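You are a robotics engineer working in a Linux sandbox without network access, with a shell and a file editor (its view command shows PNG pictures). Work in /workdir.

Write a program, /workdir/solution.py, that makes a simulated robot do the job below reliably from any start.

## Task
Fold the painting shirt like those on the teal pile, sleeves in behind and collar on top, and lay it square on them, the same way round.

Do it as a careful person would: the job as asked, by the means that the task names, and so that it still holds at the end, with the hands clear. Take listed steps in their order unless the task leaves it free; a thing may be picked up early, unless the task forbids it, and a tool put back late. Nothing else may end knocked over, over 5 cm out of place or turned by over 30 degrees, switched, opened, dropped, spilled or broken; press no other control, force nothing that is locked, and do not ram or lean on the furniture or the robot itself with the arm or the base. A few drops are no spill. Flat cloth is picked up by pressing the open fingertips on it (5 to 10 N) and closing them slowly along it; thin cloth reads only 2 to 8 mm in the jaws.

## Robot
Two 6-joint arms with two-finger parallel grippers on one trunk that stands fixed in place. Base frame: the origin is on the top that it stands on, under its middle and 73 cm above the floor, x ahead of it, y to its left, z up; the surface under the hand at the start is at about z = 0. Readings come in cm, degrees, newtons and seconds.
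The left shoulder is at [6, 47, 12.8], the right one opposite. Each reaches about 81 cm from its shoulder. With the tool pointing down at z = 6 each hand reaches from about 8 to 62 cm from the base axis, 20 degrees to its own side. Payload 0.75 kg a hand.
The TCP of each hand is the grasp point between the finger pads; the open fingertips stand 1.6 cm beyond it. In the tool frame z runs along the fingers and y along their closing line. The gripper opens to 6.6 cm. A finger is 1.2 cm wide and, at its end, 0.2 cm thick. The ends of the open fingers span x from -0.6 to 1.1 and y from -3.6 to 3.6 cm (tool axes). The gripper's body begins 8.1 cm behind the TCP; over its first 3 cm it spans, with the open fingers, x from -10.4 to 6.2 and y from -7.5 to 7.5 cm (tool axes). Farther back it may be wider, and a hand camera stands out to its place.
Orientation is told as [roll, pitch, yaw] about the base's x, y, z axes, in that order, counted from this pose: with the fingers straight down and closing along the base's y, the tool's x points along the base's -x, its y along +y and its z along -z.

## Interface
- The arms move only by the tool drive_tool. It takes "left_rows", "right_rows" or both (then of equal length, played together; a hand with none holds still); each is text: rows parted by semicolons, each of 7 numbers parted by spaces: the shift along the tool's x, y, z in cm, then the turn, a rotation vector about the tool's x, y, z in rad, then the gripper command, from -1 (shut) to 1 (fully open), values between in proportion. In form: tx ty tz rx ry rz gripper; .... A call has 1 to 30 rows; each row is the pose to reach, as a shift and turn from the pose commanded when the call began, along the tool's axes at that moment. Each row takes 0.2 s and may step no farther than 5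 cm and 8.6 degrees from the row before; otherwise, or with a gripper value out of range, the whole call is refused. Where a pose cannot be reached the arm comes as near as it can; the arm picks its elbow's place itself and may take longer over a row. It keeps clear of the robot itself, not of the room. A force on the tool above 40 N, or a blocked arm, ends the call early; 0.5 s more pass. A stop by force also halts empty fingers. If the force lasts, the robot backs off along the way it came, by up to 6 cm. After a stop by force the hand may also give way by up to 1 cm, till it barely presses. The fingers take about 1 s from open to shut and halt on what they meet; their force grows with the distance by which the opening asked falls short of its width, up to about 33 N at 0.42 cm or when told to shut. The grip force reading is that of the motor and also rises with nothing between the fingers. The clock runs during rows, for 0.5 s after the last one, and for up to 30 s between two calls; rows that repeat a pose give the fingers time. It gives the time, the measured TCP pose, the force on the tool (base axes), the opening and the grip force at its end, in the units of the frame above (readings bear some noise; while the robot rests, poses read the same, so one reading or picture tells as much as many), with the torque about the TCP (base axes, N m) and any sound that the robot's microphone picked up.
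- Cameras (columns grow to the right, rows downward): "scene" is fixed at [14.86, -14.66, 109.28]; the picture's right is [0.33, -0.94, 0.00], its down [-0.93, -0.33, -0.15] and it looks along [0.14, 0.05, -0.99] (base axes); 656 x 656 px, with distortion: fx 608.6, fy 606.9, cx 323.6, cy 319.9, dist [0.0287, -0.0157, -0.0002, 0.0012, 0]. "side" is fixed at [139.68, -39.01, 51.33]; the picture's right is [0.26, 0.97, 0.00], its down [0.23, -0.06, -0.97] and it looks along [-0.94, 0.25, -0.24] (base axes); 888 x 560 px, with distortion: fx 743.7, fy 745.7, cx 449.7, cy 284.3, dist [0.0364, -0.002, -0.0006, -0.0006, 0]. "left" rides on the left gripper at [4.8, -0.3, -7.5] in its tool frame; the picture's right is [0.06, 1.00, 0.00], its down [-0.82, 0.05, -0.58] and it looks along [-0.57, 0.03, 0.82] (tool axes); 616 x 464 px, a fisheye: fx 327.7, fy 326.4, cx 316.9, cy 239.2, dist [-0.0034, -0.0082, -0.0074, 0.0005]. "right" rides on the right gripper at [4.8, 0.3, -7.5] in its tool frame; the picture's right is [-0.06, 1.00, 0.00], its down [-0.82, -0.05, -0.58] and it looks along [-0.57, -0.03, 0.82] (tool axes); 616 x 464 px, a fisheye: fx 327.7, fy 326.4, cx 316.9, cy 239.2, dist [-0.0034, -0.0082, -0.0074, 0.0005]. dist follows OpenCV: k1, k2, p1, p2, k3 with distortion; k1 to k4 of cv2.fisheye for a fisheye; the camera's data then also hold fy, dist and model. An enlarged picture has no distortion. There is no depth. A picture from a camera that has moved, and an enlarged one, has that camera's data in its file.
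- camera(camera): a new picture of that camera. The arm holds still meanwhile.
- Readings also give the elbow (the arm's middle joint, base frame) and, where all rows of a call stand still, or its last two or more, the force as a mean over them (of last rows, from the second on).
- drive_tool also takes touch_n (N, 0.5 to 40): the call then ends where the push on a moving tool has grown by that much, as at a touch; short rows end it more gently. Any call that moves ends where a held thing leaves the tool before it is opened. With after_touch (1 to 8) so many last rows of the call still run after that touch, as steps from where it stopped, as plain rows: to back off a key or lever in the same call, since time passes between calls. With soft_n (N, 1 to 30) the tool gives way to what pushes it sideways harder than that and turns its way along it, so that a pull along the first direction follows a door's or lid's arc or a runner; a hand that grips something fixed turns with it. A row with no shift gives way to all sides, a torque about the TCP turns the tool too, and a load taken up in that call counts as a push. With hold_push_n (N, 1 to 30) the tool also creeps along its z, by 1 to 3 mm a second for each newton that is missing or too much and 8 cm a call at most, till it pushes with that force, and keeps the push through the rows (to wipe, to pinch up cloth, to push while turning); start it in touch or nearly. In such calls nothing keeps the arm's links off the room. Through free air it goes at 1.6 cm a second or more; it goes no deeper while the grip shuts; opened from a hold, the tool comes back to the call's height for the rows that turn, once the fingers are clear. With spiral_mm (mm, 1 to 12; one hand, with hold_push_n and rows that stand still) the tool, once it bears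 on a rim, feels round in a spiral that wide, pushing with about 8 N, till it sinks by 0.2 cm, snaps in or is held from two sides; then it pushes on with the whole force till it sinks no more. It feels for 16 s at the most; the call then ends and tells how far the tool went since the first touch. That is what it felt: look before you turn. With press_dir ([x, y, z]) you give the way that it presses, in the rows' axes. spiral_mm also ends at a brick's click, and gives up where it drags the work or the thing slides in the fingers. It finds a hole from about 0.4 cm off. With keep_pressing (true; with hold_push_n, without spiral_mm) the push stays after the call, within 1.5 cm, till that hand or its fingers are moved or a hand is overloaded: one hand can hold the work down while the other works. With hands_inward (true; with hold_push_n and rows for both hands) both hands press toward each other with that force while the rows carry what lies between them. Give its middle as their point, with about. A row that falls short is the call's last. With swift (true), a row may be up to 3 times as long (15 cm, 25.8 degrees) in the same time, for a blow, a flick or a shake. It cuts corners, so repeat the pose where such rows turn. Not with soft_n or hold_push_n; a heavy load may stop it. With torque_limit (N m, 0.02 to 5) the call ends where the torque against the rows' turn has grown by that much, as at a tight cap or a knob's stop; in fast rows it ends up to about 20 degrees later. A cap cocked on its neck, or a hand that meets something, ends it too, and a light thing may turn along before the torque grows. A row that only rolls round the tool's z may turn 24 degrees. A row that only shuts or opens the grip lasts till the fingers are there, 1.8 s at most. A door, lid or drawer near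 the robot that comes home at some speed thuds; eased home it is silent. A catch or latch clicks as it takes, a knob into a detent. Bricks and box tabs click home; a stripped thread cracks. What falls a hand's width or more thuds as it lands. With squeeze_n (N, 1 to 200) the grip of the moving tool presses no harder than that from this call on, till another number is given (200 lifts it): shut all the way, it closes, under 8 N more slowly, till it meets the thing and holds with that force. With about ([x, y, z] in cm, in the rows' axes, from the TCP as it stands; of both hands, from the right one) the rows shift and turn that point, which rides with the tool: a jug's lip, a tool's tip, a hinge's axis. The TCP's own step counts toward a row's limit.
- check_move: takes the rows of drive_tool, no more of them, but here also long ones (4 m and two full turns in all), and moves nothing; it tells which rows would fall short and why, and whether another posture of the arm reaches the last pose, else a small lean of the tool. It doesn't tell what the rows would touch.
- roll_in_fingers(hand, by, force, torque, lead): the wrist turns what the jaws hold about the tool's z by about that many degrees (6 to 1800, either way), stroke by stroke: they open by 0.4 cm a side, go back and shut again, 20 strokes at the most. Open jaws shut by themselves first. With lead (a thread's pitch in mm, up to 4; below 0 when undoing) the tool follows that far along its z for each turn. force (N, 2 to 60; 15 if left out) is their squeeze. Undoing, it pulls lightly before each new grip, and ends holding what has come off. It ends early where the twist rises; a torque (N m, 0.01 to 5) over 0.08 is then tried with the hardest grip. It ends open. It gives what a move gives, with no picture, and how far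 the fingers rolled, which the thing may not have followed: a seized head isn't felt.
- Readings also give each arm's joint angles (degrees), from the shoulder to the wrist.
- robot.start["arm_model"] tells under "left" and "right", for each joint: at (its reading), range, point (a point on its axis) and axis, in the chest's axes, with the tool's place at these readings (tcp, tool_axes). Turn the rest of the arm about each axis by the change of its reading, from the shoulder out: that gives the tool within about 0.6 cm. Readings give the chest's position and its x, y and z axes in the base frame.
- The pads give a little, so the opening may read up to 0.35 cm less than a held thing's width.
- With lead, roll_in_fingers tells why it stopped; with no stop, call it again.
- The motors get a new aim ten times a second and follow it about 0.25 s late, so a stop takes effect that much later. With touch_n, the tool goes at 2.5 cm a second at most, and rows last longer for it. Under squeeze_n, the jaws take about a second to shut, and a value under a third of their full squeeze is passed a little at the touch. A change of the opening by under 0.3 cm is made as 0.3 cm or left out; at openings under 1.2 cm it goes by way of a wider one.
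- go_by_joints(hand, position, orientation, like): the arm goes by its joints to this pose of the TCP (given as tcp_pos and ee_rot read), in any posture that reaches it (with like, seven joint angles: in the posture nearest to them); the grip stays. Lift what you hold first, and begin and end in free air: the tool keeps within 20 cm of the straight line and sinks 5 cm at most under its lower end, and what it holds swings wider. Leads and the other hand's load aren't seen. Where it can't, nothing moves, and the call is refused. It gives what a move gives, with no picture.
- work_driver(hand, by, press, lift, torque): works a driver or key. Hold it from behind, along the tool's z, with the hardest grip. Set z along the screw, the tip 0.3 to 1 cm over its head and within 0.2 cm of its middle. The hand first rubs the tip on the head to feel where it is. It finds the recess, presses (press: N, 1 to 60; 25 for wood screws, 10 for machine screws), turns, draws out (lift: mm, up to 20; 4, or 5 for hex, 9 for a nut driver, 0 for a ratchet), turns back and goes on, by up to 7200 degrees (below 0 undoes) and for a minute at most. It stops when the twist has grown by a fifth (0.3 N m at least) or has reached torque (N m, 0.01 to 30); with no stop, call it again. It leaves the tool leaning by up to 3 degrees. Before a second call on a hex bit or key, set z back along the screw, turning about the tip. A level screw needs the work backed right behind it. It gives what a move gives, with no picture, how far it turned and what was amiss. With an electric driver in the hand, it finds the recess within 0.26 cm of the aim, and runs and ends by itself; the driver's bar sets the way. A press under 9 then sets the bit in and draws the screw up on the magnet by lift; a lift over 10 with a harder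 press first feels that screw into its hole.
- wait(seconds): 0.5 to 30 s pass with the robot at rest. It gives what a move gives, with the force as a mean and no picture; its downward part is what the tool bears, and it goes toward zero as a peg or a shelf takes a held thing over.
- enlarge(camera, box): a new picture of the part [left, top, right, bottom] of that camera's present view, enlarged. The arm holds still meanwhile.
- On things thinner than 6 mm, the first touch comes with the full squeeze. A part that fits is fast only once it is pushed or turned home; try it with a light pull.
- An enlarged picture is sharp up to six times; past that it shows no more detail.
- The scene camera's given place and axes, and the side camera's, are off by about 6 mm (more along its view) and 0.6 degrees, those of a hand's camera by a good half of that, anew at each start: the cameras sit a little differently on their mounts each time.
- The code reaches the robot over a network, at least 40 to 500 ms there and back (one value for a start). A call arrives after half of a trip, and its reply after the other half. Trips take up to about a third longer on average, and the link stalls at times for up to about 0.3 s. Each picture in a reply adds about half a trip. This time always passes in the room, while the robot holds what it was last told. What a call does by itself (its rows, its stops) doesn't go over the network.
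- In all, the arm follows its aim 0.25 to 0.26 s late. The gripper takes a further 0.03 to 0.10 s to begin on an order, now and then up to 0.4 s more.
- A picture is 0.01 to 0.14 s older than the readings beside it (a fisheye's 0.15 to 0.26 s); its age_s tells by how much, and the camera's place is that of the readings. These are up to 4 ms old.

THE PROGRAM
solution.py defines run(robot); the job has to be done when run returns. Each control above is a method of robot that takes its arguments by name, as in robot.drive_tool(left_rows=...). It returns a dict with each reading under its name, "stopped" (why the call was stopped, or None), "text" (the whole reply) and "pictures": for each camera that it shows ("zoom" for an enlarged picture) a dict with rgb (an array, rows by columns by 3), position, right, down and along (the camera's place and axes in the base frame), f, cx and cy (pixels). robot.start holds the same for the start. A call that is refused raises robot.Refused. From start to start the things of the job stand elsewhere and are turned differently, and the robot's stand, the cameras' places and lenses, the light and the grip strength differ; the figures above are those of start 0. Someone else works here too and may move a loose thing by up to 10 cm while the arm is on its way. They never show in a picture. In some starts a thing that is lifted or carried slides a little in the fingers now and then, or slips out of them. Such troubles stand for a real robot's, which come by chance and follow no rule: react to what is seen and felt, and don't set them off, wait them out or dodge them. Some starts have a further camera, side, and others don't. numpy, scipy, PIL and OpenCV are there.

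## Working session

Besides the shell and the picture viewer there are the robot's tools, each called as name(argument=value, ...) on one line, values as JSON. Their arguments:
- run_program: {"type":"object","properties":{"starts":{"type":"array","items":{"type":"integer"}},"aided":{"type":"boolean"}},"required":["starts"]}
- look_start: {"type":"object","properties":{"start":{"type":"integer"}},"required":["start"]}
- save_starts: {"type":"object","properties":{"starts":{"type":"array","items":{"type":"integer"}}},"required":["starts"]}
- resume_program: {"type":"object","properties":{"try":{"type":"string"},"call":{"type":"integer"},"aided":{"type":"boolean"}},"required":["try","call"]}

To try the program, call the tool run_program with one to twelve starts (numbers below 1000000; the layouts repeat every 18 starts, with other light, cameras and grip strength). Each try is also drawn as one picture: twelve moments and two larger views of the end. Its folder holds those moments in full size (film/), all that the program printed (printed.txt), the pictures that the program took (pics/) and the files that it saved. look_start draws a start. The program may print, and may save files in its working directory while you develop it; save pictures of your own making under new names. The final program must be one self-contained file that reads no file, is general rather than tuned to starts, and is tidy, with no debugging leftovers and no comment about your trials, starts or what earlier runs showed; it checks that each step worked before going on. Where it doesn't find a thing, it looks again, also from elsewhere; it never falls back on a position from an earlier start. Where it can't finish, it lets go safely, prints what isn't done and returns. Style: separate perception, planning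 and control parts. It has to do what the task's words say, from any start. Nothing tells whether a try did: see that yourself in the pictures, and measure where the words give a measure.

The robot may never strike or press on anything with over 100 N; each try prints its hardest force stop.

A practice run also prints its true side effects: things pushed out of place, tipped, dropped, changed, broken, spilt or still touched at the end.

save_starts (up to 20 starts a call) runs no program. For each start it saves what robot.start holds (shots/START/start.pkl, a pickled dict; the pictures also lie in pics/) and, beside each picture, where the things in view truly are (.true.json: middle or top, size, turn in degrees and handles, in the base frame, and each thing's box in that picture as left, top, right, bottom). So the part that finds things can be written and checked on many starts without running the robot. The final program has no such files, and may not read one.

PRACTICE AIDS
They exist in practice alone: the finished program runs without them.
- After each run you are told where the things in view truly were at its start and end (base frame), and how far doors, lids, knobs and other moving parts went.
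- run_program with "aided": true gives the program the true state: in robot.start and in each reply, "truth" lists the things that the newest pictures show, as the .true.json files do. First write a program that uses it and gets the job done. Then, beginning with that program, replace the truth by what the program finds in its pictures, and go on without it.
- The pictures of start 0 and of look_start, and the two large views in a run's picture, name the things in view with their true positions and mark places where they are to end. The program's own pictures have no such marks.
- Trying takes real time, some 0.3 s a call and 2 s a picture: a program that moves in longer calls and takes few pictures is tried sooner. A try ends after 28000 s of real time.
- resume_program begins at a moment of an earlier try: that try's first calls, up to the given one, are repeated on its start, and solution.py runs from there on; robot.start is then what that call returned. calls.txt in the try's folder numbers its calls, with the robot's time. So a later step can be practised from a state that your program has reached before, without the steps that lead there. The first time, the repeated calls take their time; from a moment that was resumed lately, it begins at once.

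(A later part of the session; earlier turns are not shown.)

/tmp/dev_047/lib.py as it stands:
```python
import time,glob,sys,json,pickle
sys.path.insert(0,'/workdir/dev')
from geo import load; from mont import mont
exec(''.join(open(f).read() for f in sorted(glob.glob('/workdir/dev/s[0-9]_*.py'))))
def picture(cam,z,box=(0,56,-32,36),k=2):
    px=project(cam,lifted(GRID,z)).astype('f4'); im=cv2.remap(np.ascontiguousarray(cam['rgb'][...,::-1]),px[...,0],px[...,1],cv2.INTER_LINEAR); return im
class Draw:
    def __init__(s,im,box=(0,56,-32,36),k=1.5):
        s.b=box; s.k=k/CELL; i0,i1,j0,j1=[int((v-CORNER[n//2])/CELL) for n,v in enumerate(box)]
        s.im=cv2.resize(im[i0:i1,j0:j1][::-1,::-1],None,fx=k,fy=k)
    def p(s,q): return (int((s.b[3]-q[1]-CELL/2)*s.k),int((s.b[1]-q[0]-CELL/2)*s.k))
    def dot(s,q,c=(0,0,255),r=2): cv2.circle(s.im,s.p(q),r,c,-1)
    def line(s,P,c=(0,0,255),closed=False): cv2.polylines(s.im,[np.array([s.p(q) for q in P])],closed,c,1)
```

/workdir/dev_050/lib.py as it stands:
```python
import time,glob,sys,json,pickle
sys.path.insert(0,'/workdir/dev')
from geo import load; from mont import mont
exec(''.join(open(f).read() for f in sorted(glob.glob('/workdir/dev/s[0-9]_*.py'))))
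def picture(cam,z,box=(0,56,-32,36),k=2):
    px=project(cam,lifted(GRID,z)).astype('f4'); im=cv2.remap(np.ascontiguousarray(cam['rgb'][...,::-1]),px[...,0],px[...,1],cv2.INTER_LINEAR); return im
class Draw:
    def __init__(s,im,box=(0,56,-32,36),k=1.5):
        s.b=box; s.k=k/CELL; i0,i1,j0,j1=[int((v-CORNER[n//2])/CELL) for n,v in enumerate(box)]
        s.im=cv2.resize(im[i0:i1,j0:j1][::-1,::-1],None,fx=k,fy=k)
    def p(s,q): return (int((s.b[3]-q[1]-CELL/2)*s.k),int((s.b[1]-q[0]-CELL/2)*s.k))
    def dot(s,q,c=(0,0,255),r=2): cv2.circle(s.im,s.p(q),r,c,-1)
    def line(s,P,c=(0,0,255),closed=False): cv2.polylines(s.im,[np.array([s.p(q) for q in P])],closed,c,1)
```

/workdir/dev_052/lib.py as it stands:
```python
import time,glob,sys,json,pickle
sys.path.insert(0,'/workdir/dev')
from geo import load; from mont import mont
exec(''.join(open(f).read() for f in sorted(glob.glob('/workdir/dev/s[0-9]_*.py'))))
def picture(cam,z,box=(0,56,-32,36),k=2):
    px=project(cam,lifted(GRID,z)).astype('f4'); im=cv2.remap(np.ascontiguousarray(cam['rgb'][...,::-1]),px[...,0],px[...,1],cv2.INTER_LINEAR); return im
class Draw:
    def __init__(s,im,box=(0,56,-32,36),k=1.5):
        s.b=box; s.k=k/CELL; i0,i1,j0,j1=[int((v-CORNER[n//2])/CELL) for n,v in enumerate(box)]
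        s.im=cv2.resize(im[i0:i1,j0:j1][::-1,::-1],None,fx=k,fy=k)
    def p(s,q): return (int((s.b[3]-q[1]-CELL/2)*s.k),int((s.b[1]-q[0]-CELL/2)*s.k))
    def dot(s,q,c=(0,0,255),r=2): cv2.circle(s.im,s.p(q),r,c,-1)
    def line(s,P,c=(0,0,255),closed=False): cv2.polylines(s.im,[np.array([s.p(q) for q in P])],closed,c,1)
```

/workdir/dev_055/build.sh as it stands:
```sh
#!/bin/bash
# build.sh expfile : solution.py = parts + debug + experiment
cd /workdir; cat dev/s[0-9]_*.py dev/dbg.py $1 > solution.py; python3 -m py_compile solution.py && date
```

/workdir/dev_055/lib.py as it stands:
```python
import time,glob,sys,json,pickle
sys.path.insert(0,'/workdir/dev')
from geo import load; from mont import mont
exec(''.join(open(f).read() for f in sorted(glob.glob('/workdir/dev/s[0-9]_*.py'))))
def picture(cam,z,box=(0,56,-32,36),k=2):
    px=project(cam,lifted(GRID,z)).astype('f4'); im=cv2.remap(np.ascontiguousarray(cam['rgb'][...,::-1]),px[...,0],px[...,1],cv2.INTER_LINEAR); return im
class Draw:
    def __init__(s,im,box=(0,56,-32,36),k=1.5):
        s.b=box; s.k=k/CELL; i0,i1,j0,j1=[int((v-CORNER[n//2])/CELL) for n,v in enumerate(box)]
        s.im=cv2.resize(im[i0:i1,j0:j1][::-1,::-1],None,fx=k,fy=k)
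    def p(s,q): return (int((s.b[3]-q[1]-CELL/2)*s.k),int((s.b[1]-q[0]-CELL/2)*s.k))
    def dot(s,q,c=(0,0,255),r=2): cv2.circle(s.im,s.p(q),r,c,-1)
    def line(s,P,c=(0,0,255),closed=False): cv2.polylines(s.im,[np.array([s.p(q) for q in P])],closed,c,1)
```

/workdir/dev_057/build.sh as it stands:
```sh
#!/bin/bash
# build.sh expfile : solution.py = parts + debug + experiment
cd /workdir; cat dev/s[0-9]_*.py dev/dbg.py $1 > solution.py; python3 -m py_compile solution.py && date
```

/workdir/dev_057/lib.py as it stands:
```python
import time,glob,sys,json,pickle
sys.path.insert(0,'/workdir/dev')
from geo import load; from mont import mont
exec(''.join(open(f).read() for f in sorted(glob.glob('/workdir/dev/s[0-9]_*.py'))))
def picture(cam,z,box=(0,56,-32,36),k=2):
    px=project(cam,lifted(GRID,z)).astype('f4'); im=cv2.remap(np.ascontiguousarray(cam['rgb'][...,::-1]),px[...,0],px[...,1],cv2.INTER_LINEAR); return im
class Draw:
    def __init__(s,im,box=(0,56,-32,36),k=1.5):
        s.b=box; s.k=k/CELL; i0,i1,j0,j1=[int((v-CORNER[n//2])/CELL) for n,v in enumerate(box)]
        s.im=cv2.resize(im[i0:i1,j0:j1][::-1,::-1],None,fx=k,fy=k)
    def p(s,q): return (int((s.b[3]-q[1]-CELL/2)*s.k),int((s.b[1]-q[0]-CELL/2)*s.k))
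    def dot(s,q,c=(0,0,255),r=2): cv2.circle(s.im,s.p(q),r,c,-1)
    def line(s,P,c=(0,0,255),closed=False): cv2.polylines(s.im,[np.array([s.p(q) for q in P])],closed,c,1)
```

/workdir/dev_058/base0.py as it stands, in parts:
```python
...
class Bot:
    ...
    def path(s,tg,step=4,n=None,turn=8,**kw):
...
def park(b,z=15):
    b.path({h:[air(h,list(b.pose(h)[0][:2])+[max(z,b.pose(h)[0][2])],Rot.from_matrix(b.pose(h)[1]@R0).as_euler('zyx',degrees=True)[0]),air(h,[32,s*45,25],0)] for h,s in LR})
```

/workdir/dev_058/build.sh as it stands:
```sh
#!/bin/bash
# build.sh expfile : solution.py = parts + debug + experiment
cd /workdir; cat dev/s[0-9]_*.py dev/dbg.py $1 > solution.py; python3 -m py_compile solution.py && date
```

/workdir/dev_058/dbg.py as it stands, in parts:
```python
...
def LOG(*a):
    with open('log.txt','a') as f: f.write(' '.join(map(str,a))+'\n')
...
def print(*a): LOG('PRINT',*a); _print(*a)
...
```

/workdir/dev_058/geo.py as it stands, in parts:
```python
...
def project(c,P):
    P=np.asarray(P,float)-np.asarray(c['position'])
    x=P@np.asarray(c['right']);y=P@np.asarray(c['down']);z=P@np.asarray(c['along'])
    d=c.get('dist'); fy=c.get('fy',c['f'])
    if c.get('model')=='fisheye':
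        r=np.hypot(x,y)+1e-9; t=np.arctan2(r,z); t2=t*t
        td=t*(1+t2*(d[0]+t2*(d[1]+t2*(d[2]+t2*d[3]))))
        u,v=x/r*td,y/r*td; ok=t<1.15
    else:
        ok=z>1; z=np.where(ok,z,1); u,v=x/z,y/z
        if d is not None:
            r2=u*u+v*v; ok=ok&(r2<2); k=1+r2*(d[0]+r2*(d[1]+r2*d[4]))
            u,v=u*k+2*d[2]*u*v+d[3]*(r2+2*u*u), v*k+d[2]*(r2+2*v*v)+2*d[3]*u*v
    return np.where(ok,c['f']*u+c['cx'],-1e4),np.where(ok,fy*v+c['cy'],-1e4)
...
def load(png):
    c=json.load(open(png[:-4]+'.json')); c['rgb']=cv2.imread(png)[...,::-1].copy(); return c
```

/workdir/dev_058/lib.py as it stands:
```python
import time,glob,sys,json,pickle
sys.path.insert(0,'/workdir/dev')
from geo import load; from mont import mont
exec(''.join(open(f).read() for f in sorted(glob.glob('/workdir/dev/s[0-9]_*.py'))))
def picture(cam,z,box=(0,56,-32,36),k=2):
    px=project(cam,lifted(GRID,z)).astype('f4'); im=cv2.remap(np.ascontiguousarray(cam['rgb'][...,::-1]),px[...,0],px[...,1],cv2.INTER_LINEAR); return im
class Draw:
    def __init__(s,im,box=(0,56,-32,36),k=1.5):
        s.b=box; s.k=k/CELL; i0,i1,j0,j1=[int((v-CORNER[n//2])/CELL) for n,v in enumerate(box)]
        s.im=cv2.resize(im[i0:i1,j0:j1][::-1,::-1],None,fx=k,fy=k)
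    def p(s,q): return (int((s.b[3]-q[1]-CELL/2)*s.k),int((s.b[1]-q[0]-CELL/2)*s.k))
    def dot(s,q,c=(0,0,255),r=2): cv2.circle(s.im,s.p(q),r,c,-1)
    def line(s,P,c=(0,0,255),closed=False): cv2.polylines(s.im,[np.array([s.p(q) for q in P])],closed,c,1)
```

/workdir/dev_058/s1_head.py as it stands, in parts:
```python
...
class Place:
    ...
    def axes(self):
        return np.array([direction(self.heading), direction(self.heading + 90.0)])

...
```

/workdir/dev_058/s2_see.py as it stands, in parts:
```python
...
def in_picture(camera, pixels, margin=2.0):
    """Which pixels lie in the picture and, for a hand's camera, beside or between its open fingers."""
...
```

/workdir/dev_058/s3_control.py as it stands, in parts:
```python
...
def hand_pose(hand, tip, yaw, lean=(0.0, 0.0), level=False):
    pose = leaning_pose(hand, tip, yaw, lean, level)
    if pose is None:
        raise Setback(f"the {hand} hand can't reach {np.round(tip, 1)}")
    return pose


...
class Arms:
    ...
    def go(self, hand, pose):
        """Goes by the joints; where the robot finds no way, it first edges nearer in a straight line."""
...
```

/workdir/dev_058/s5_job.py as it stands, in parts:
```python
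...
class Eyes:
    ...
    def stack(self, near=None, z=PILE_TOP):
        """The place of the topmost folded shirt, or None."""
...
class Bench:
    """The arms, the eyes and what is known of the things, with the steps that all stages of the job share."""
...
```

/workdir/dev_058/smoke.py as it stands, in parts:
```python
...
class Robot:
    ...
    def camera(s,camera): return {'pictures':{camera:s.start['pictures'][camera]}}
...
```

View /workdir/dev/m1.png

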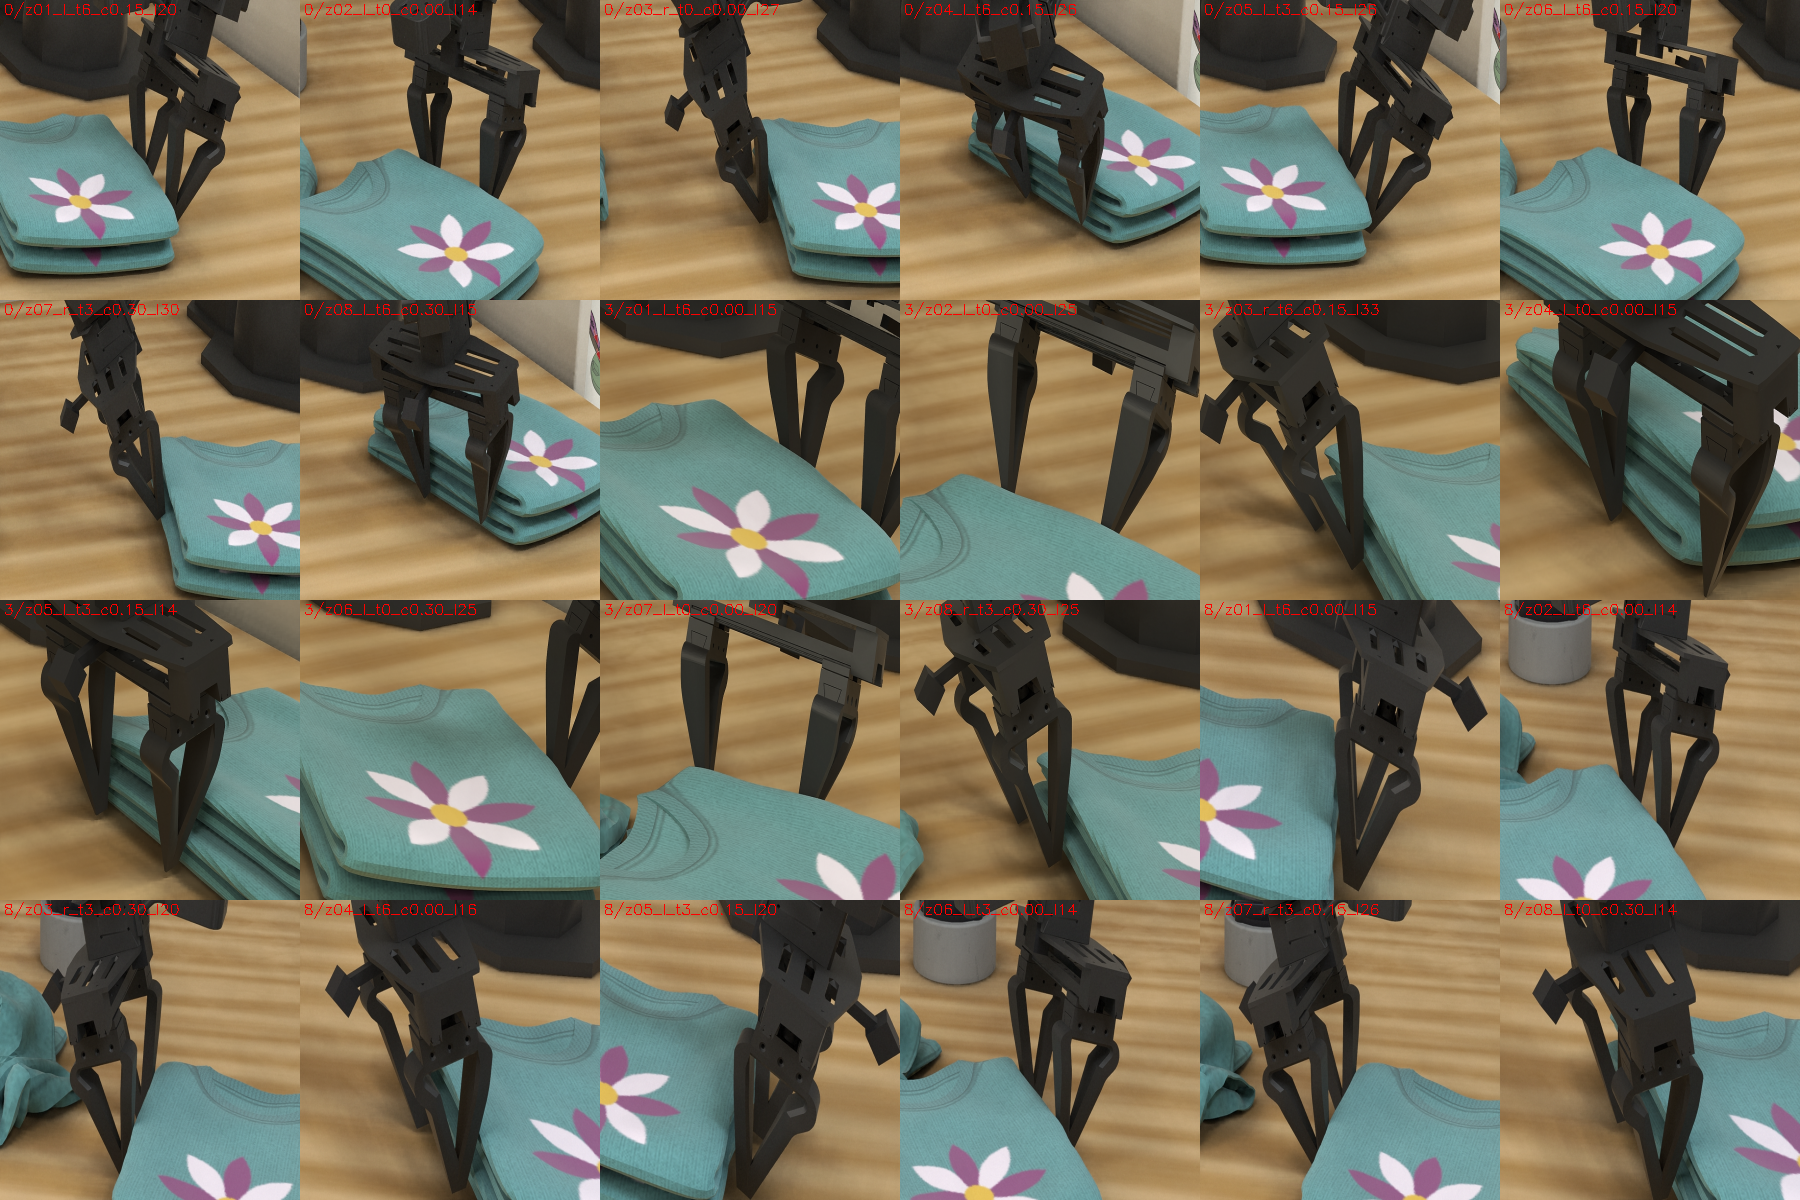

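```bash
cd /workdir; grep -n "pushes\|PARAM\|stopped\|^stack\|PRINT\|GO" runs/059_start11/log.txt | cut -c1-250 | sed -n 1,60p
```

```text
2:stack [32.3,38.8,20.8] true ['[31.2,38.5,17.0]', '[32.1,39.4,20.0]']
42:pushes l26 w-90 s0 l20 t-23 c1.5 ->[35.3,19.7,-2.6] | l26 w-90 s0 l17 t31 c-2.3 ->[38.7,3.3,28.0]
43:PARAM 0 0.0 26.0
44:    drive #53 t89.5 n5  l tip[29.2,51.0,4.1] err[0.0,-0.3,2.0] F[-0.0,-2.0,-4.0] o6.60 stopped in row 5 (left hand): the arm was blocked (forearm on something outside); the commanded pose is now the measured one[-33.0,-9.0,0.0,140.0,30.0,58.0,-122
45:PRINT Pushing anew: stopped in row 5 (left hand): the arm was blocked (forearm on something outside); the commanded pose is now the measured one
49:stack [32.3,38.8,20.8] true ['[31.2,38.5,17.0]', '[32.1,39.4,20.0]']
50:pushes l20 w-90 s0 l20 t-23 c1.5 ->[35.3,19.7,-2.6] | l20 w-90 s0 l17 t31 c-2.3 ->[38.7,3.3,28.0]
51:PARAM 3 0.15 20.0
52:    drive #60 t102.3 n5  l tip[28.3,52.8,5.4] err[-0.2,-0.3,3.3] F[0.0,-1.0,-5.0] o6.60 stopped in row 5 (left hand): the arm was blocked (forearm on something outside); the commanded pose is now the measured one[-33.0,-14.0,0.0,140.0,23.0,59.0,-1
53:PRINT Pushing anew: stopped in row 5 (left hand): the arm was blocked (forearm on something outside); the commanded pose is now the measured one
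57:stack [32.3,38.8,20.8] true ['[31.2,38.5,17.0]', '[32.1,39.4,20.0]']
58:pushes l20 w-90 s0 l20 t-23 c1.5 ->[35.3,19.7,-2.6] | l20 w-90 s0 l17 t31 c-2.3 ->[38.7,3.3,28.0]
59:PARAM 6 0.0 20.0
60:    drive #66 t112.2 n5  l tip[27.9,55.0,10.3] err[0.1,-0.1,8.2] F[3.0,-1.0,-0.0] o6.54 stopped in row 4 (left hand): the arm was blocked (hand on something outside); the commanded pose is now the measured one[-39.0,-21.0,0.0,136.0,23.0,67.0,-118.
61:PRINT Pushing anew: stopped in row 4 (left hand): the arm was blocked (hand on something outside); the commanded pose is now the measured one
65:stack [32.3,38.9,20.8] true ['[31.2,38.5,17.0]', '[32.1,39.4,20.0]']
66:pushes l26 w-90 s0 l20 t-23 c1.5 ->[35.3,19.7,-2.6] | l26 w-90 s0 l17 t31 c-2.3 ->[38.7,3.3,28.0]
67:PARAM 0 0.15 26.0
68:  GO stopped left [27.1,56.9,15.1] stopped (left hand): the force on the tool passed its limit at 47 N (the readings are from after the stop); the commanded pose is now the measured one
69:    drive #72 t121.9 n6  l tip[28.1,57.1,17.2] err[1.0,0.1,15.1] F[0.0,3.0,5.0] o5.49 stopped in row 3 (left hand): the force on the tool passed its limit at 47 N (the readings are from after the stop); the commanded pose is now the measured one[-
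70:PRINT Pushing anew: stopped in row 3 (left hand): the force on the tool passed its limit at 47 N (the readings are from after the stop); the commanded pose is now the measured one
73:stack [32.3,38.8,20.9] true ['[31.2,38.5,17.0]', '[32.1,39.4,20.0]']
74:pushes l20 w-90 s0 l20 t-23 c1.5 ->[35.3,19.7,-2.5] | l20 w-90 s-1 l17 t31 c-2.3 ->[38.7,3.3,28.0]
75:PARAM 3 0.0 20.0
76:  GO stopped left [26.3,58.8,15.1] stopped (left hand): the force on the tool passed its limit at 40 N (the readings are from after the stop); the commanded pose is now the measured one
77:    drive #77 t130.2 n6  l tip[27.7,58.0,16.8] err[1.4,-0.8,14.7] F[-2.0,-1.0,-0.0] o6.60 stopped in row 3 (left hand): the force on the tool passed its limit at 48 N (the readings are from after the stop); the commanded pose is now the measured o
78:PRINT Pushing anew: stopped in row 3 (left hand): the force on the tool passed its limit at 48 N (the readings are from after the stop); the commanded pose is now the measured one
81:stack [32.3,38.9,20.8] true ['[31.2,38.5,17.0]', '[32.1,39.4,20.0]']
82:pushes l26 w-90 s0 l20 t-23 c1.5 ->[35.3,19.7,-2.6] | l26 w-90 s0 l17 t31 c-2.3 ->[38.7,3.3,28.0]
83:PARAM 0 0.3 26.0
84:  GO stopped left [25.6,60.7,15.1] stopped (left hand): the force on the tool passed its limit at 60 N (the readings are from after the stop); the commanded pose is now the measured one
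85:    drive #82 t138.1 n6  l tip[28.2,60.0,18.5] err[2.5,-0.7,16.5] F[2.0,2.0,2.0] o5.19 stopped in row 2 (left hand): the force on the tool passed its limit at 51 N (the readings are from after the stop); the commanded pose is now the measured one[
86:PRINT Pushing anew: stopped in row 2 (left hand): the force on the tool passed its limit at 51 N (the readings are from after the stop); the commanded pose is now the measured one
89:stack [32.3,38.9,20.8] true ['[31.2,38.5,17.0]', '[32.1,39.4,20.0]']
90:pushes l26 w-90 s0 l20 t-23 c1.5 ->[35.3,19.7,-2.6] | l26 w-90 s0 l17 t31 c-2.3 ->[38.7,3.3,28.0]
91:PARAM 6 0.15 26.0
92:  GO stopped left [24.9,62.5,15.1] stopped (left hand): the force on the tool passed its limit at 55 N (the readings are from after the stop); the commanded pose is now the measured one
93:    drive #87 t146.6 n7  l tip[28.7,61.3,19.3] err[3.7,-1.3,17.2] F[-0.0,0.0,2.0] o5.19 stopped in row 2 (left hand): the force on the tool passed its limit at 53 N (the readings are from after the stop); the commanded pose is now the measured one
94:PRINT Pushing anew: stopped in row 2 (left hand): the force on the tool passed its limit at 53 N (the readings are from after the stop); the commanded pose is now the measured one
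97:stack [32.3,38.8,20.8] true ['[31.2,38.5,17.0]', '[32.1,39.4,20.0]']
98:pushes l20 w-90 s0 l20 t-23 c1.5 ->[35.3,19.7,-2.6] | l20 w-90 s0 l17 t31 c-2.3 ->[38.7,3.3,28.0]
99:PARAM 3 0.0 20.0
100:  GO stopped left [24.2,64.4,15.1] stopped (left hand): the force on the tool passed its limit at 45 N (the readings are from after the stop); the commanded pose is now the measured one
101:    drive #92 t154.7 n6  l tip[28.5,62.9,18.8] err[4.2,-1.5,16.7] F[0.0,2.0,-0.0] o5.29 stopped in row 2 (left hand): the force on the tool passed its limit at 49 N (the readings are from after the stop); the commanded pose is now the measured on
102:PRINT Pushing anew: stopped in row 2 (left hand): the force on the tool passed its limit at 49 N (the readings are from after the stop); the commanded pose is now the measured one
105:stack [32.3,38.9,20.8] true ['[31.2,38.5,17.0]', '[32.1,39.4,20.0]']
106:pushes l26 w-90 s0 l20 t-23 c1.5 ->[35.3,19.7,-2.6] | l26 w-90 s0 l17 t31 c-2.3 ->[38.7,3.3,28.0]
107:PARAM 3 0.15 26.0
108:  GO stopped left [23.5,66.3,15.1] stopped (left hand): the force on the tool passed its limit at 50 N (the readings are from after the stop); the commanded pose is now the measured one
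109:    drive #97 t162.8 n7  l tip[28.7,64.0,19.0] err[5.1,-2.4,16.9] F[0.0,0.0,1.0] o5.41 stopped in row 2 (left hand): the force on the tool passed its limit at 52 N (the readings are from after the stop); the commanded pose is now the measured one
110:PRINT Pushing anew: stopped in row 2 (left hand): the force on the tool passed its limit at 52 N (the readings are from after the stop); the commanded pose is now the measured one
113:stack [32.3,38.9,20.8] true ['[31.2,38.5,17.0]', '[32.1,39.4,20.0]']
114:pushes l14 w-90 s0 l20 t-23 c1.5 ->[35.3,19.7,-2.6] | l14 w-90 s0 l17 t31 c-2.3 ->[38.7,3.3,28.0]
115:PARAM 0 0.3 14.0
116:  GO stopped left [22.8,68.1,15.1] stopped (left hand): the force on the tool passed its limit at 40 N (the readings are from after the stop); the commanded pose is now the measured one
117:    drive #102 t171.0 n7  l tip[28.0,65.9,18.5] err[5.1,-2.3,16.4] F[0.0,0.0,1.0] o4.86 stopped in row 3 (left hand): the force on the tool passed its limit at 48 N (the readings are from after the stop); the commanded pose is now the measured on
118:PRINT Pushing anew: stopped in row 3 (left hand): the force on the tool passed its limit at 48 N (the readings are from after the stop); the commanded pose is now the measured one
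121:stack [32.3,38.9,20.8] true ['[31.2,38.5,17.0]', '[32.1,39.4,20.0]']
122:PRINT the pile doesn't go where it is pushed
125:pushes l14 w-90 s0 l20 t-23 c1.5 ->[35.3,19.7,-2.6] | l14 w-90 s0 l17 t31 c-2.3 ->[38.7,3.3,28.0]
```

View /workdir/runs/059_start11/film.png

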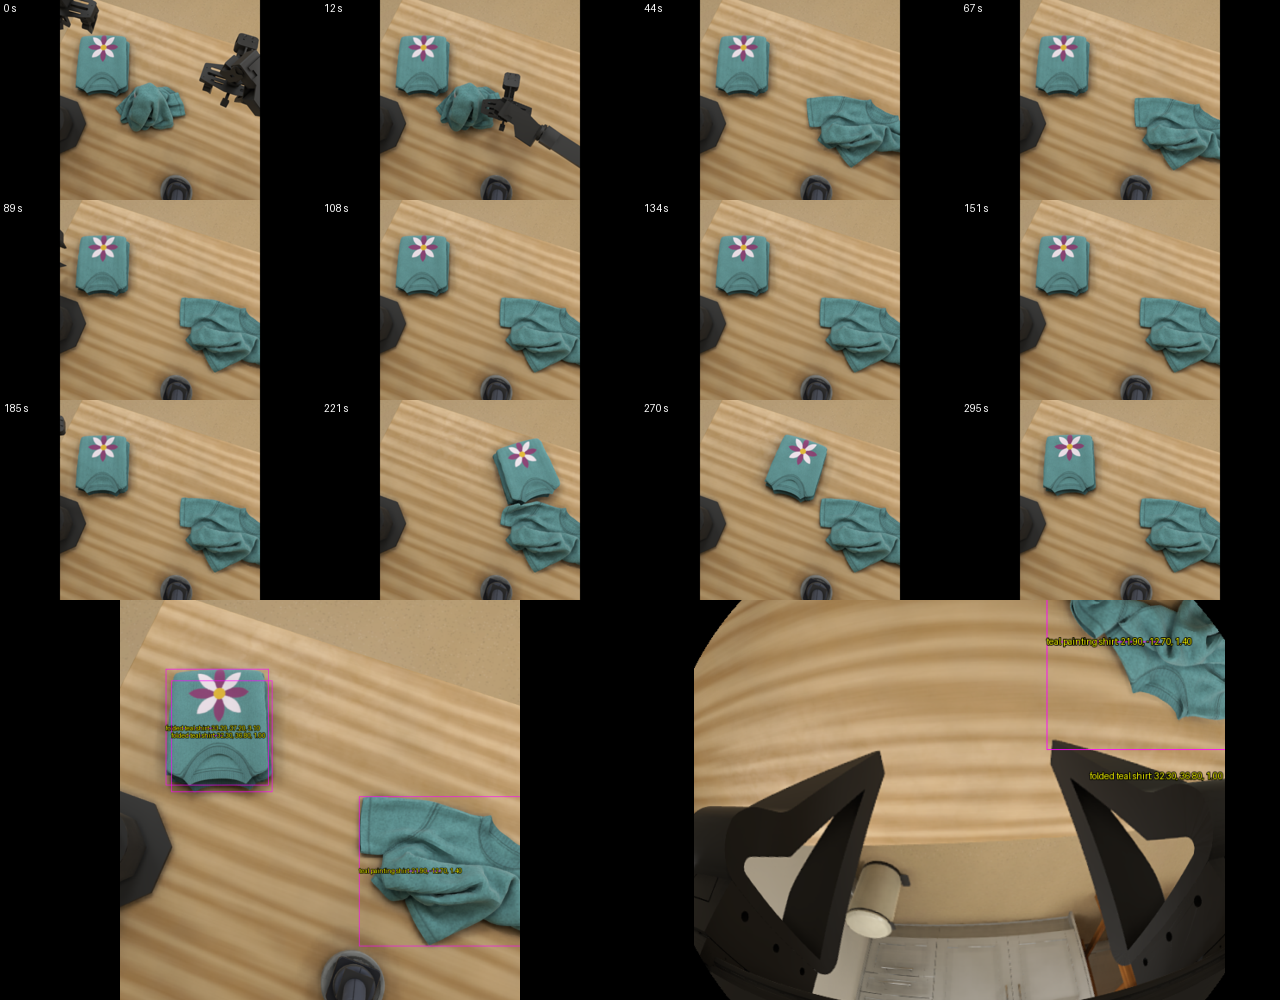

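```bash
cd /workdir; python3 - <<'E'
import cv2,numpy as np
ims=[]
for s in range(18):
    im=cv2.imread(f'shots/{s}/pics/000_side.png'); import json,sys; sys.path.insert(0,'dev')
    from lib import *
    cam=load(f'shots/{s}/pics/000_side.png'); c=project(cam,[15,60,15.]); 
    pad=cv2.copyMakeBorder(im,200,200,200,200,cv2.BORDER_CONSTANT); x,y=(c+200).astype(int); r=int(cam['f']*38/np.linalg.norm(cam['position']-np.array([15,60,15.]))); r=min(r,190)
    t=cv2.resize(pad[y-r:y+r,x-r:x+r],(300,300)); cv2.putText(t,str(s),(3,18),0,0.7,(0,0,255),2); ims.append(t)
cv2.imwrite('dev/m1.png',np.vstack([np.hstack(ims[i:i+6]) for i in range(0,18,6)]))
E
cat shots/11/pics/000_side.true.json | head -c 1500
```

```text
{"time_s": 0.0, "things": [{"name": "teal painting shirt", "centre": [23.2, 17.7, 3.2], "corners": [[31.7, 11.0, 0.2], [18.9, 29.1, 0.3], [14.7, 25.2, 0.4], [24.9, 5.1, 0.8]], "top_z": 11.1, "own_corners": [[15.4, 19.3, 0.1], [22.7, 18.2, 0.1], [25.5, 6.9, 0.1], [19.8, 26.6, 0.1]], "lies_open": 0.2, "neck": [30.8, 13.4, 0.5], "box": [312, 396, 556, 550]}, {"name": "folded teal shirt", "centre": [32.1, 39.4, 3.1], "size": [18.9, 22.9, 2.1], "yaw": 110.0, "tilt": 0, "foot_top_z": [2.1, 4.2], "box": [516, 507, 744, 569]}, {"name": "folded teal shirt", "centre": [31.2, 38.5, 1.0], "size": [18.9, 22.9, 2.1], "yaw": 107.0, "tilt": 0, "foot_top_z": [-0.2, 2.2], "box": [512, 529, 520, 568]}]}
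```

View /workdir/dev/m1.png

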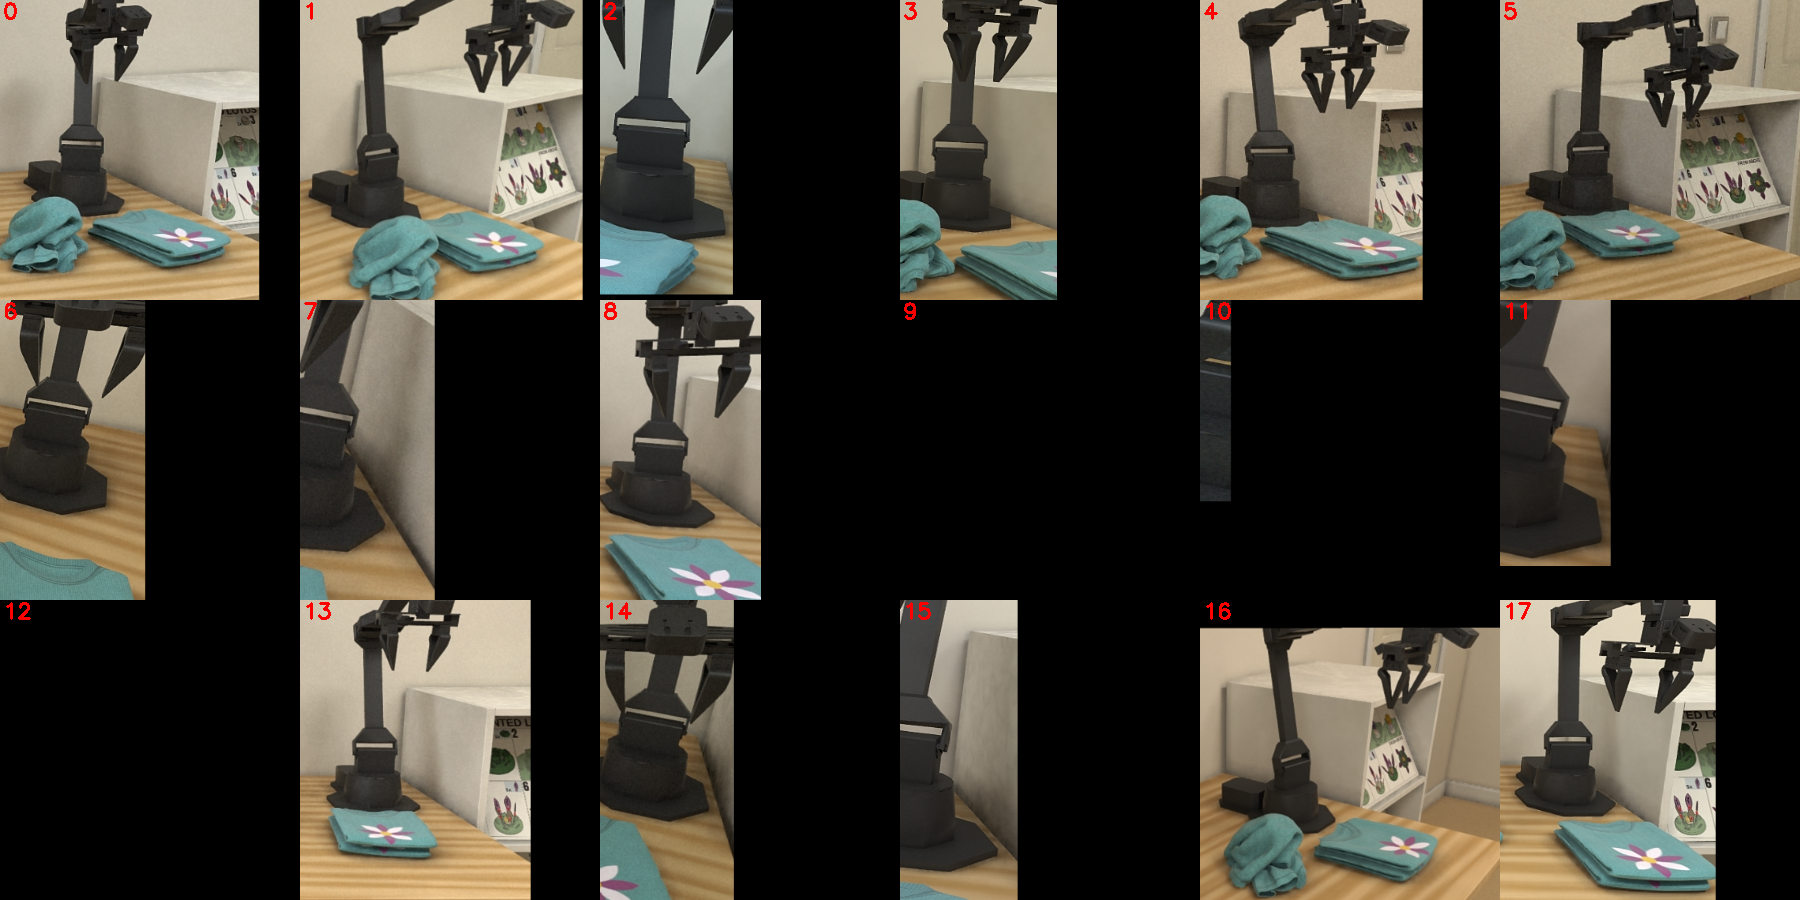

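```bash
cd /workdir/dev; cat > t21.py <<'E'
from lib import *
Z=float(sys.argv[1]); ims=[]
X,Y=np.meshgrid(np.arange(45,-10,-0.3),np.arange(95,40,-0.3),indexing='ij'); P=np.stack([X,Y,0*X+Z],-1)
for s in range(38):
    best=None
    for c in ('scene',):
        cam=load(f'/workdir/shots/{s}/pics/000_{c}.png'); px=project(cam,P).astype('f4'); im=cv2.remap(np.ascontiguousarray(cam['rgb'][...,::-1]),px[...,0],px[...,1],cv2.INTER_LINEAR)
        if not in_picture(cam,project(cam,np.array([12,63,Z]))): continue
        for x in (10,20): cv2.line(im,(0,int((45-x)/.3)),(200,int((45-x)/.3)),(0,0,255),1)
        for y in (60,70): cv2.line(im,(int((95-y)/.3),0),(int((95-y)/.3),200),(0,0,255),1)
        cv2.putText(im,'%d L%d'%(s,s%18),(3,14),0,0.5,(0,255,255),1); ims.append(im)
print(len(ims))
while len(ims)%6: ims.append(0*ims[0])
cv2.imwrite('m1.png',np.vstack([np.hstack(ims[i:i+6]) for i in range(0,len(ims),6)]))
E
python3 t21.py 25; grep -ho '"name": "[^"]*", "centre": \[[^]]*\]' ../shots/*/pics/*.true.json | grep -v shirt | sort | uniq -c | head -40
```

```text
4
```

```bash
cd /workdir; cat > dev/exp_shelf.py <<'E'
def experiment(robot):
    b=Bench(robot); arms=b.arms; arms.park()
    for tip,yaw,lean in (((30,57,40),90,(-5,0)),((32,45,40),120,(0,15)),((36,68,38),90,(-15,0))):
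        try:
            arms.go('left',hand_pose('left',tip,yaw,lean)); robot.camera(camera='left')
        except Setback as e: LOG('PRINT',e)
E
dev/build.sh dev/exp_shelf.py; N=120 python3 dev/smoke.py 2>&1 | tail -4; python3 - <<'E'
import sys; sys.path.insert(0,'/workdir/dev')
from lib import *
for tip,yaw,lean in (((30,57,40),90,(-5,0)),((32,45,40),120,(0,15)),((36,68,38),90,(-15,0)),((30,57,40),0,(0,0))):
    p=hand_pose('left',tip,yaw,lean); print(p.position+p.axes@[4.8,0,-7.5],p.axes@[-.57,0,.82],p.lean)
E
```

```text
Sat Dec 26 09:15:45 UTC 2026
END #8 real 0
[28.93541579 50.98333233 48.2774616 ] [ 0.09476038  0.67829758 -0.7267963 ] [7. 8.]
[32.59035958 38.58102754 48.01862009] [-0.12367351  0.6952926  -0.70609707] [12. 15.]
[35.24734352 61.69468705 46.09484631] [ 0.0667782   0.70355639 -0.70558421] [ 5. 10.]
[23.98251185 56.08688389 48.29494155] [ 0.67837107  0.0812783  -0.72835879] [8. 6.]
```

```bash
cd /workdir; sed -i 's/for tip,yaw,lean in .*/for tip,yaw,lean in (((33,45,40),125,(0,0)),((38,66,38),165,(0,0))):/' dev/exp_shelf.py; dev/build.sh dev/exp_shelf.py; N=120 python3 dev/smoke.py 2>&1 | tail -4
```

```text
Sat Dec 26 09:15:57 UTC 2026
END #6 real 0
```

run_program(starts=[0,1,2,3,4,5,6,7,8], aided=true)

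```text
start 0: the program ran to its end; ended at 9 s after 6 calls; force stops 0; side effects: none; picture: runs/060_start0/film.png
truly, at the start (base frame, cm): teal painting shirt middle [31.2, 23.9, 3.2], its own corners (two of the hem, then the upper outer ends) [[23.6, 21.7, 0.1], [30.5, 24.1, 0.1], [38.2, 15.3, 0.1], [24.2, 30.2, 0.1]], the middle of its top edge [39.9, 23.5, 0.5], 20% lying open; folded teal shirt middle [34.0, 47.7, 3.1], turned 104.0 degrees; folded teal shirt middle [33.0, 46.5, 1.0], turned 101.0 degrees
truly, at the end (base frame, cm): teal painting shirt middle [31.2, 23.9, 3.2], its own corners (two of the hem, then the upper outer ends) [[23.6, 21.7, 0.1], [30.5, 24.1, 0.1], [38.2, 15.3, 0.1], [24.2, 30.2, 0.1]], the middle of its top edge [39.9, 23.5, 0.5], 20% lying open; folded teal shirt middle [34.0, 47.7, 3.1], turned 104.0 degrees; folded teal shirt middle [33.0, 46.5, 1.0], turned 101.0 degrees

start 1: the program ran to its end; ended at 7 s after 6 calls; force stops 0; side effects: none; picture: runs/060_start1/film.png
truly, at the start (base frame, cm): teal painting shirt middle [30.0, 26.1, 3.2], its own corners (two of the hem, then the upper outer ends) [[22.1, 25.6, 0.1], [29.3, 26.5, 0.1], [35.0, 16.3, 0.1], [24.4, 33.8, 0.1]], the middle of its top edge [38.4, 23.9, 0.5], 20% lying open; folded teal shirt middle [30.8, 48.1, 3.1], turned 82.0 degrees; folded teal shirt middle [29.8, 48.5, 1.0], turned 79.0 degrees
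truly, at the end (base frame, cm): teal painting shirt middle [30.0, 26.1, 3.2], its own corners (two of the hem, then the upper outer ends) [[22.1, 25.6, 0.1], [29.3, 26.5, 0.1], [35.0, 16.3, 0.1], [24.4, 33.8, 0.1]], the middle of its top edge [38.4, 23.9, 0.5], 20% lying open; folded teal shirt middle [30.8, 48.1, 3.1], turned 82.0 degrees; folded teal shirt middle [29.8, 48.5, 1.0], turned 79.0 degrees

start 2: the program ran to its end; ended at 7 s after 6 calls; force stops 0; side effects: none; picture: runs/060_start2/film.png
truly, at the start (base frame, cm): teal painting shirt middle [16.0, 6.2, 3.2], its own corners (two of the hem, then the upper outer ends) [[8.3, 4.5, 0.1], [15.3, 6.4, 0.1], [22.5, -2.8, 0.1], [9.4, 12.9, 0.1]], the middle of its top edge [24.7, 5.3, 0.5], 20% lying open; folded teal shirt middle [31.0, 43.1, 3.1], turned 78.0 degrees; folded teal shirt middle [30.0, 43.3, 1.0], turned 75.0 degrees
truly, at the end (base frame, cm): teal painting shirt middle [16.0, 6.2, 3.2], its own corners (two of the hem, then the upper outer ends) [[8.3, 4.5, 0.1], [15.3, 6.4, 0.1], [22.5, -2.8, 0.1], [9.4, 12.9, 0.1]], the middle of its top edge [24.7, 5.3, 0.5], 20% lying open; folded teal shirt middle [31.0, 43.1, 3.1], turned 78.0 degrees; folded teal shirt middle [30.0, 43.3, 1.0], turned 75.0 degrees

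start 3: the program ran to its end; ended at 8 s after 6 calls; force stops 0; side effects: none; picture: runs/060_start3/film.png
truly, at the start (base frame, cm): teal painting shirt middle [25.5, 18.0, 3.2], its own corners (two of the hem, then the upper outer ends) [[17.6, 19.1, 0.1], [24.9, 18.4, 0.1], [28.4, 7.3, 0.1], [21.6, 26.6, 0.1]], the middle of its top edge [33.2, 14.1, 0.5], 21% lying open; folded teal shirt middle [39.3, 34.9, 3.1], turned 84.0 degrees; folded teal shirt middle [38.3, 35.2, 1.0], turned 81.0 degrees
truly, at the end (base frame, cm): teal painting shirt middle [25.5, 18.0, 3.2], its own corners (two of the hem, then the upper outer ends) [[17.6, 19.1, 0.1], [24.9, 18.4, 0.1], [28.4, 7.3, 0.1], [21.6, 26.6, 0.1]], the middle of its top edge [33.2, 14.1, 0.5], 21% lying open

start 4: the program ran to its end; ended at 7 s after 6 calls; force stops 0; side effects: none; picture: runs/060_start4/film.png
truly, at the start (base frame, cm): teal painting shirt middle [21.5, 17.4, 3.2], its own corners (two of the hem, then the upper outer ends) [[13.6, 17.7, 0.1], [20.9, 17.8, 0.1], [25.4, 7.1, 0.1], [16.8, 25.6, 0.1]], the middle of its top edge [29.6, 14.3, 0.5], 20% lying open; folded teal shirt middle [31.0, 38.4, 3.1], turned 88.0 degrees; folded teal shirt middle [30.0, 38.3, 1.0], turned 85.0 degrees
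truly, at the end (base frame, cm): teal painting shirt middle [21.5, 17.4, 3.2], its own corners (two of the hem, then the upper outer ends) [[13.6, 17.7, 0.1], [20.9, 17.8, 0.1], [25.4, 7.1, 0.1], [16.8, 25.6, 0.1]], the middle of its top edge [29.6, 14.3, 0.5], 20% lying open

start 5: the program ran to its end; ended at 9 s after 6 calls; force stops 0; side effects: none; picture: runs/060_start5/film.png
truly, at the start (base frame, cm): teal painting shirt middle [32.0, 9.0, 3.2], its own corners (two of the hem, then the upper outer ends) [[24.1, 8.9, 0.1], [31.4, 9.4, 0.1], [36.6, -1.0, 0.1], [26.8, 16.9, 0.1]], the middle of its top edge [40.3, 6.4, 0.5], 20% lying open; folded teal shirt middle [28.5, 34.7, 3.1], turned 80.0 degrees; folded teal shirt middle [27.5, 35.0, 1.0], turned 77.0 degrees
truly, at the end (base frame, cm): teal painting shirt middle [32.0, 9.0, 3.2], its own corners (two of the hem, then the upper outer ends) [[24.1, 8.9, 0.1], [31.4, 9.4, 0.1], [36.6, -1.0, 0.1], [26.8, 16.9, 0.1]], the middle of its top edge [40.3, 6.4, 0.5], 20% lying open

start 6: the program ran to its end; ended at 8 s after 6 calls; force stops 0; side effects: none; picture: runs/060_start6/film.png
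truly, at the start (base frame, cm): teal painting shirt middle [27.3, 27.1, 3.2], its own corners (two of the hem, then the upper outer ends) [[19.9, 29.9, 0.1], [26.9, 27.7, 0.1], [27.9, 16.1, 0.1], [25.4, 36.4, 0.1]], the middle of its top edge [34.1, 21.7, 0.5], 20% lying open; folded teal shirt middle [41.0, 52.1, 3.1], turned 99.0 degrees; folded teal shirt middle [39.9, 51.0, 1.0], turned 96.0 degrees
truly, at the end (base frame, cm): teal painting shirt middle [27.3, 27.1, 3.2], its own corners (two of the hem, then the upper outer ends) [[19.9, 29.9, 0.1], [26.9, 27.7, 0.1], [27.9, 16.1, 0.1], [25.4, 36.4, 0.1]], the middle of its top edge [34.1, 21.7, 0.5], 20% lying open; folded teal shirt middle [41.0, 52.1, 3.1], turned 99.0 degrees; folded teal shirt middle [39.9, 51.0, 1.0], turned 96.0 degrees

start 7: the program ran to its end; ended at 9 s after 6 calls; force stops 0; side effects: none; picture: runs/060_start7/film.png
truly, at the start (base frame, cm): teal painting shirt middle [34.7, 10.2, 3.2], its own corners (two of the hem, then the upper outer ends) [[27.2, 13.0, 0.1], [34.2, 10.8, 0.1], [35.2, -0.8, 0.1], [32.8, 19.5, 0.1]], the middle of its top edge [41.4, 4.7, 0.5], 20% lying open; folded teal shirt middle [32.5, 35.8, 3.1], turned 82.0 degrees; folded teal shirt middle [31.5, 36.2, 1.0], turned 79.0 degrees
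truly, at the end (base frame, cm): teal painting shirt middle [34.7, 10.2, 3.2], its own corners (two of the hem, then the upper outer ends) [[27.2, 13.0, 0.1], [34.2, 10.8, 0.1], [35.2, -0.8, 0.1], [32.8, 19.5, 0.1]], the middle of its top edge [41.4, 4.7, 0.5], 20% lying open

start 8: the program ran to its end; ended at 7 s after 6 calls; force stops 0; side effects: none; picture: runs/060_start8/film.png
truly, at the start (base frame, cm): teal painting shirt middle [22.6, 19.9, 3.2], its own corners (two of the hem, then the upper outer ends) [[14.7, 19.4, 0.1], [21.9, 20.3, 0.1], [27.7, 10.2, 0.1], [17.0, 27.5, 0.1]], the middle of its top edge [31.0, 17.8, 0.5], 20% lying open; folded teal shirt middle [38.3, 40.7, 3.1], turned 94.0 degrees; folded teal shirt middle [37.1, 40.1, 1.0], turned 91.0 degrees
truly, at the end (base frame, cm): teal painting shirt middle [22.6, 19.9, 3.2], its own corners (two of the hem, then the upper outer ends) [[14.7, 19.4, 0.1], [21.9, 20.3, 0.1], [27.7, 10.2, 0.1], [17.0, 27.5, 0.1]], the middle of its top edge [31.0, 17.8, 0.5], 20% lying open; folded teal shirt middle [38.3, 40.7, 3.1], turned 94.0 degrees
```

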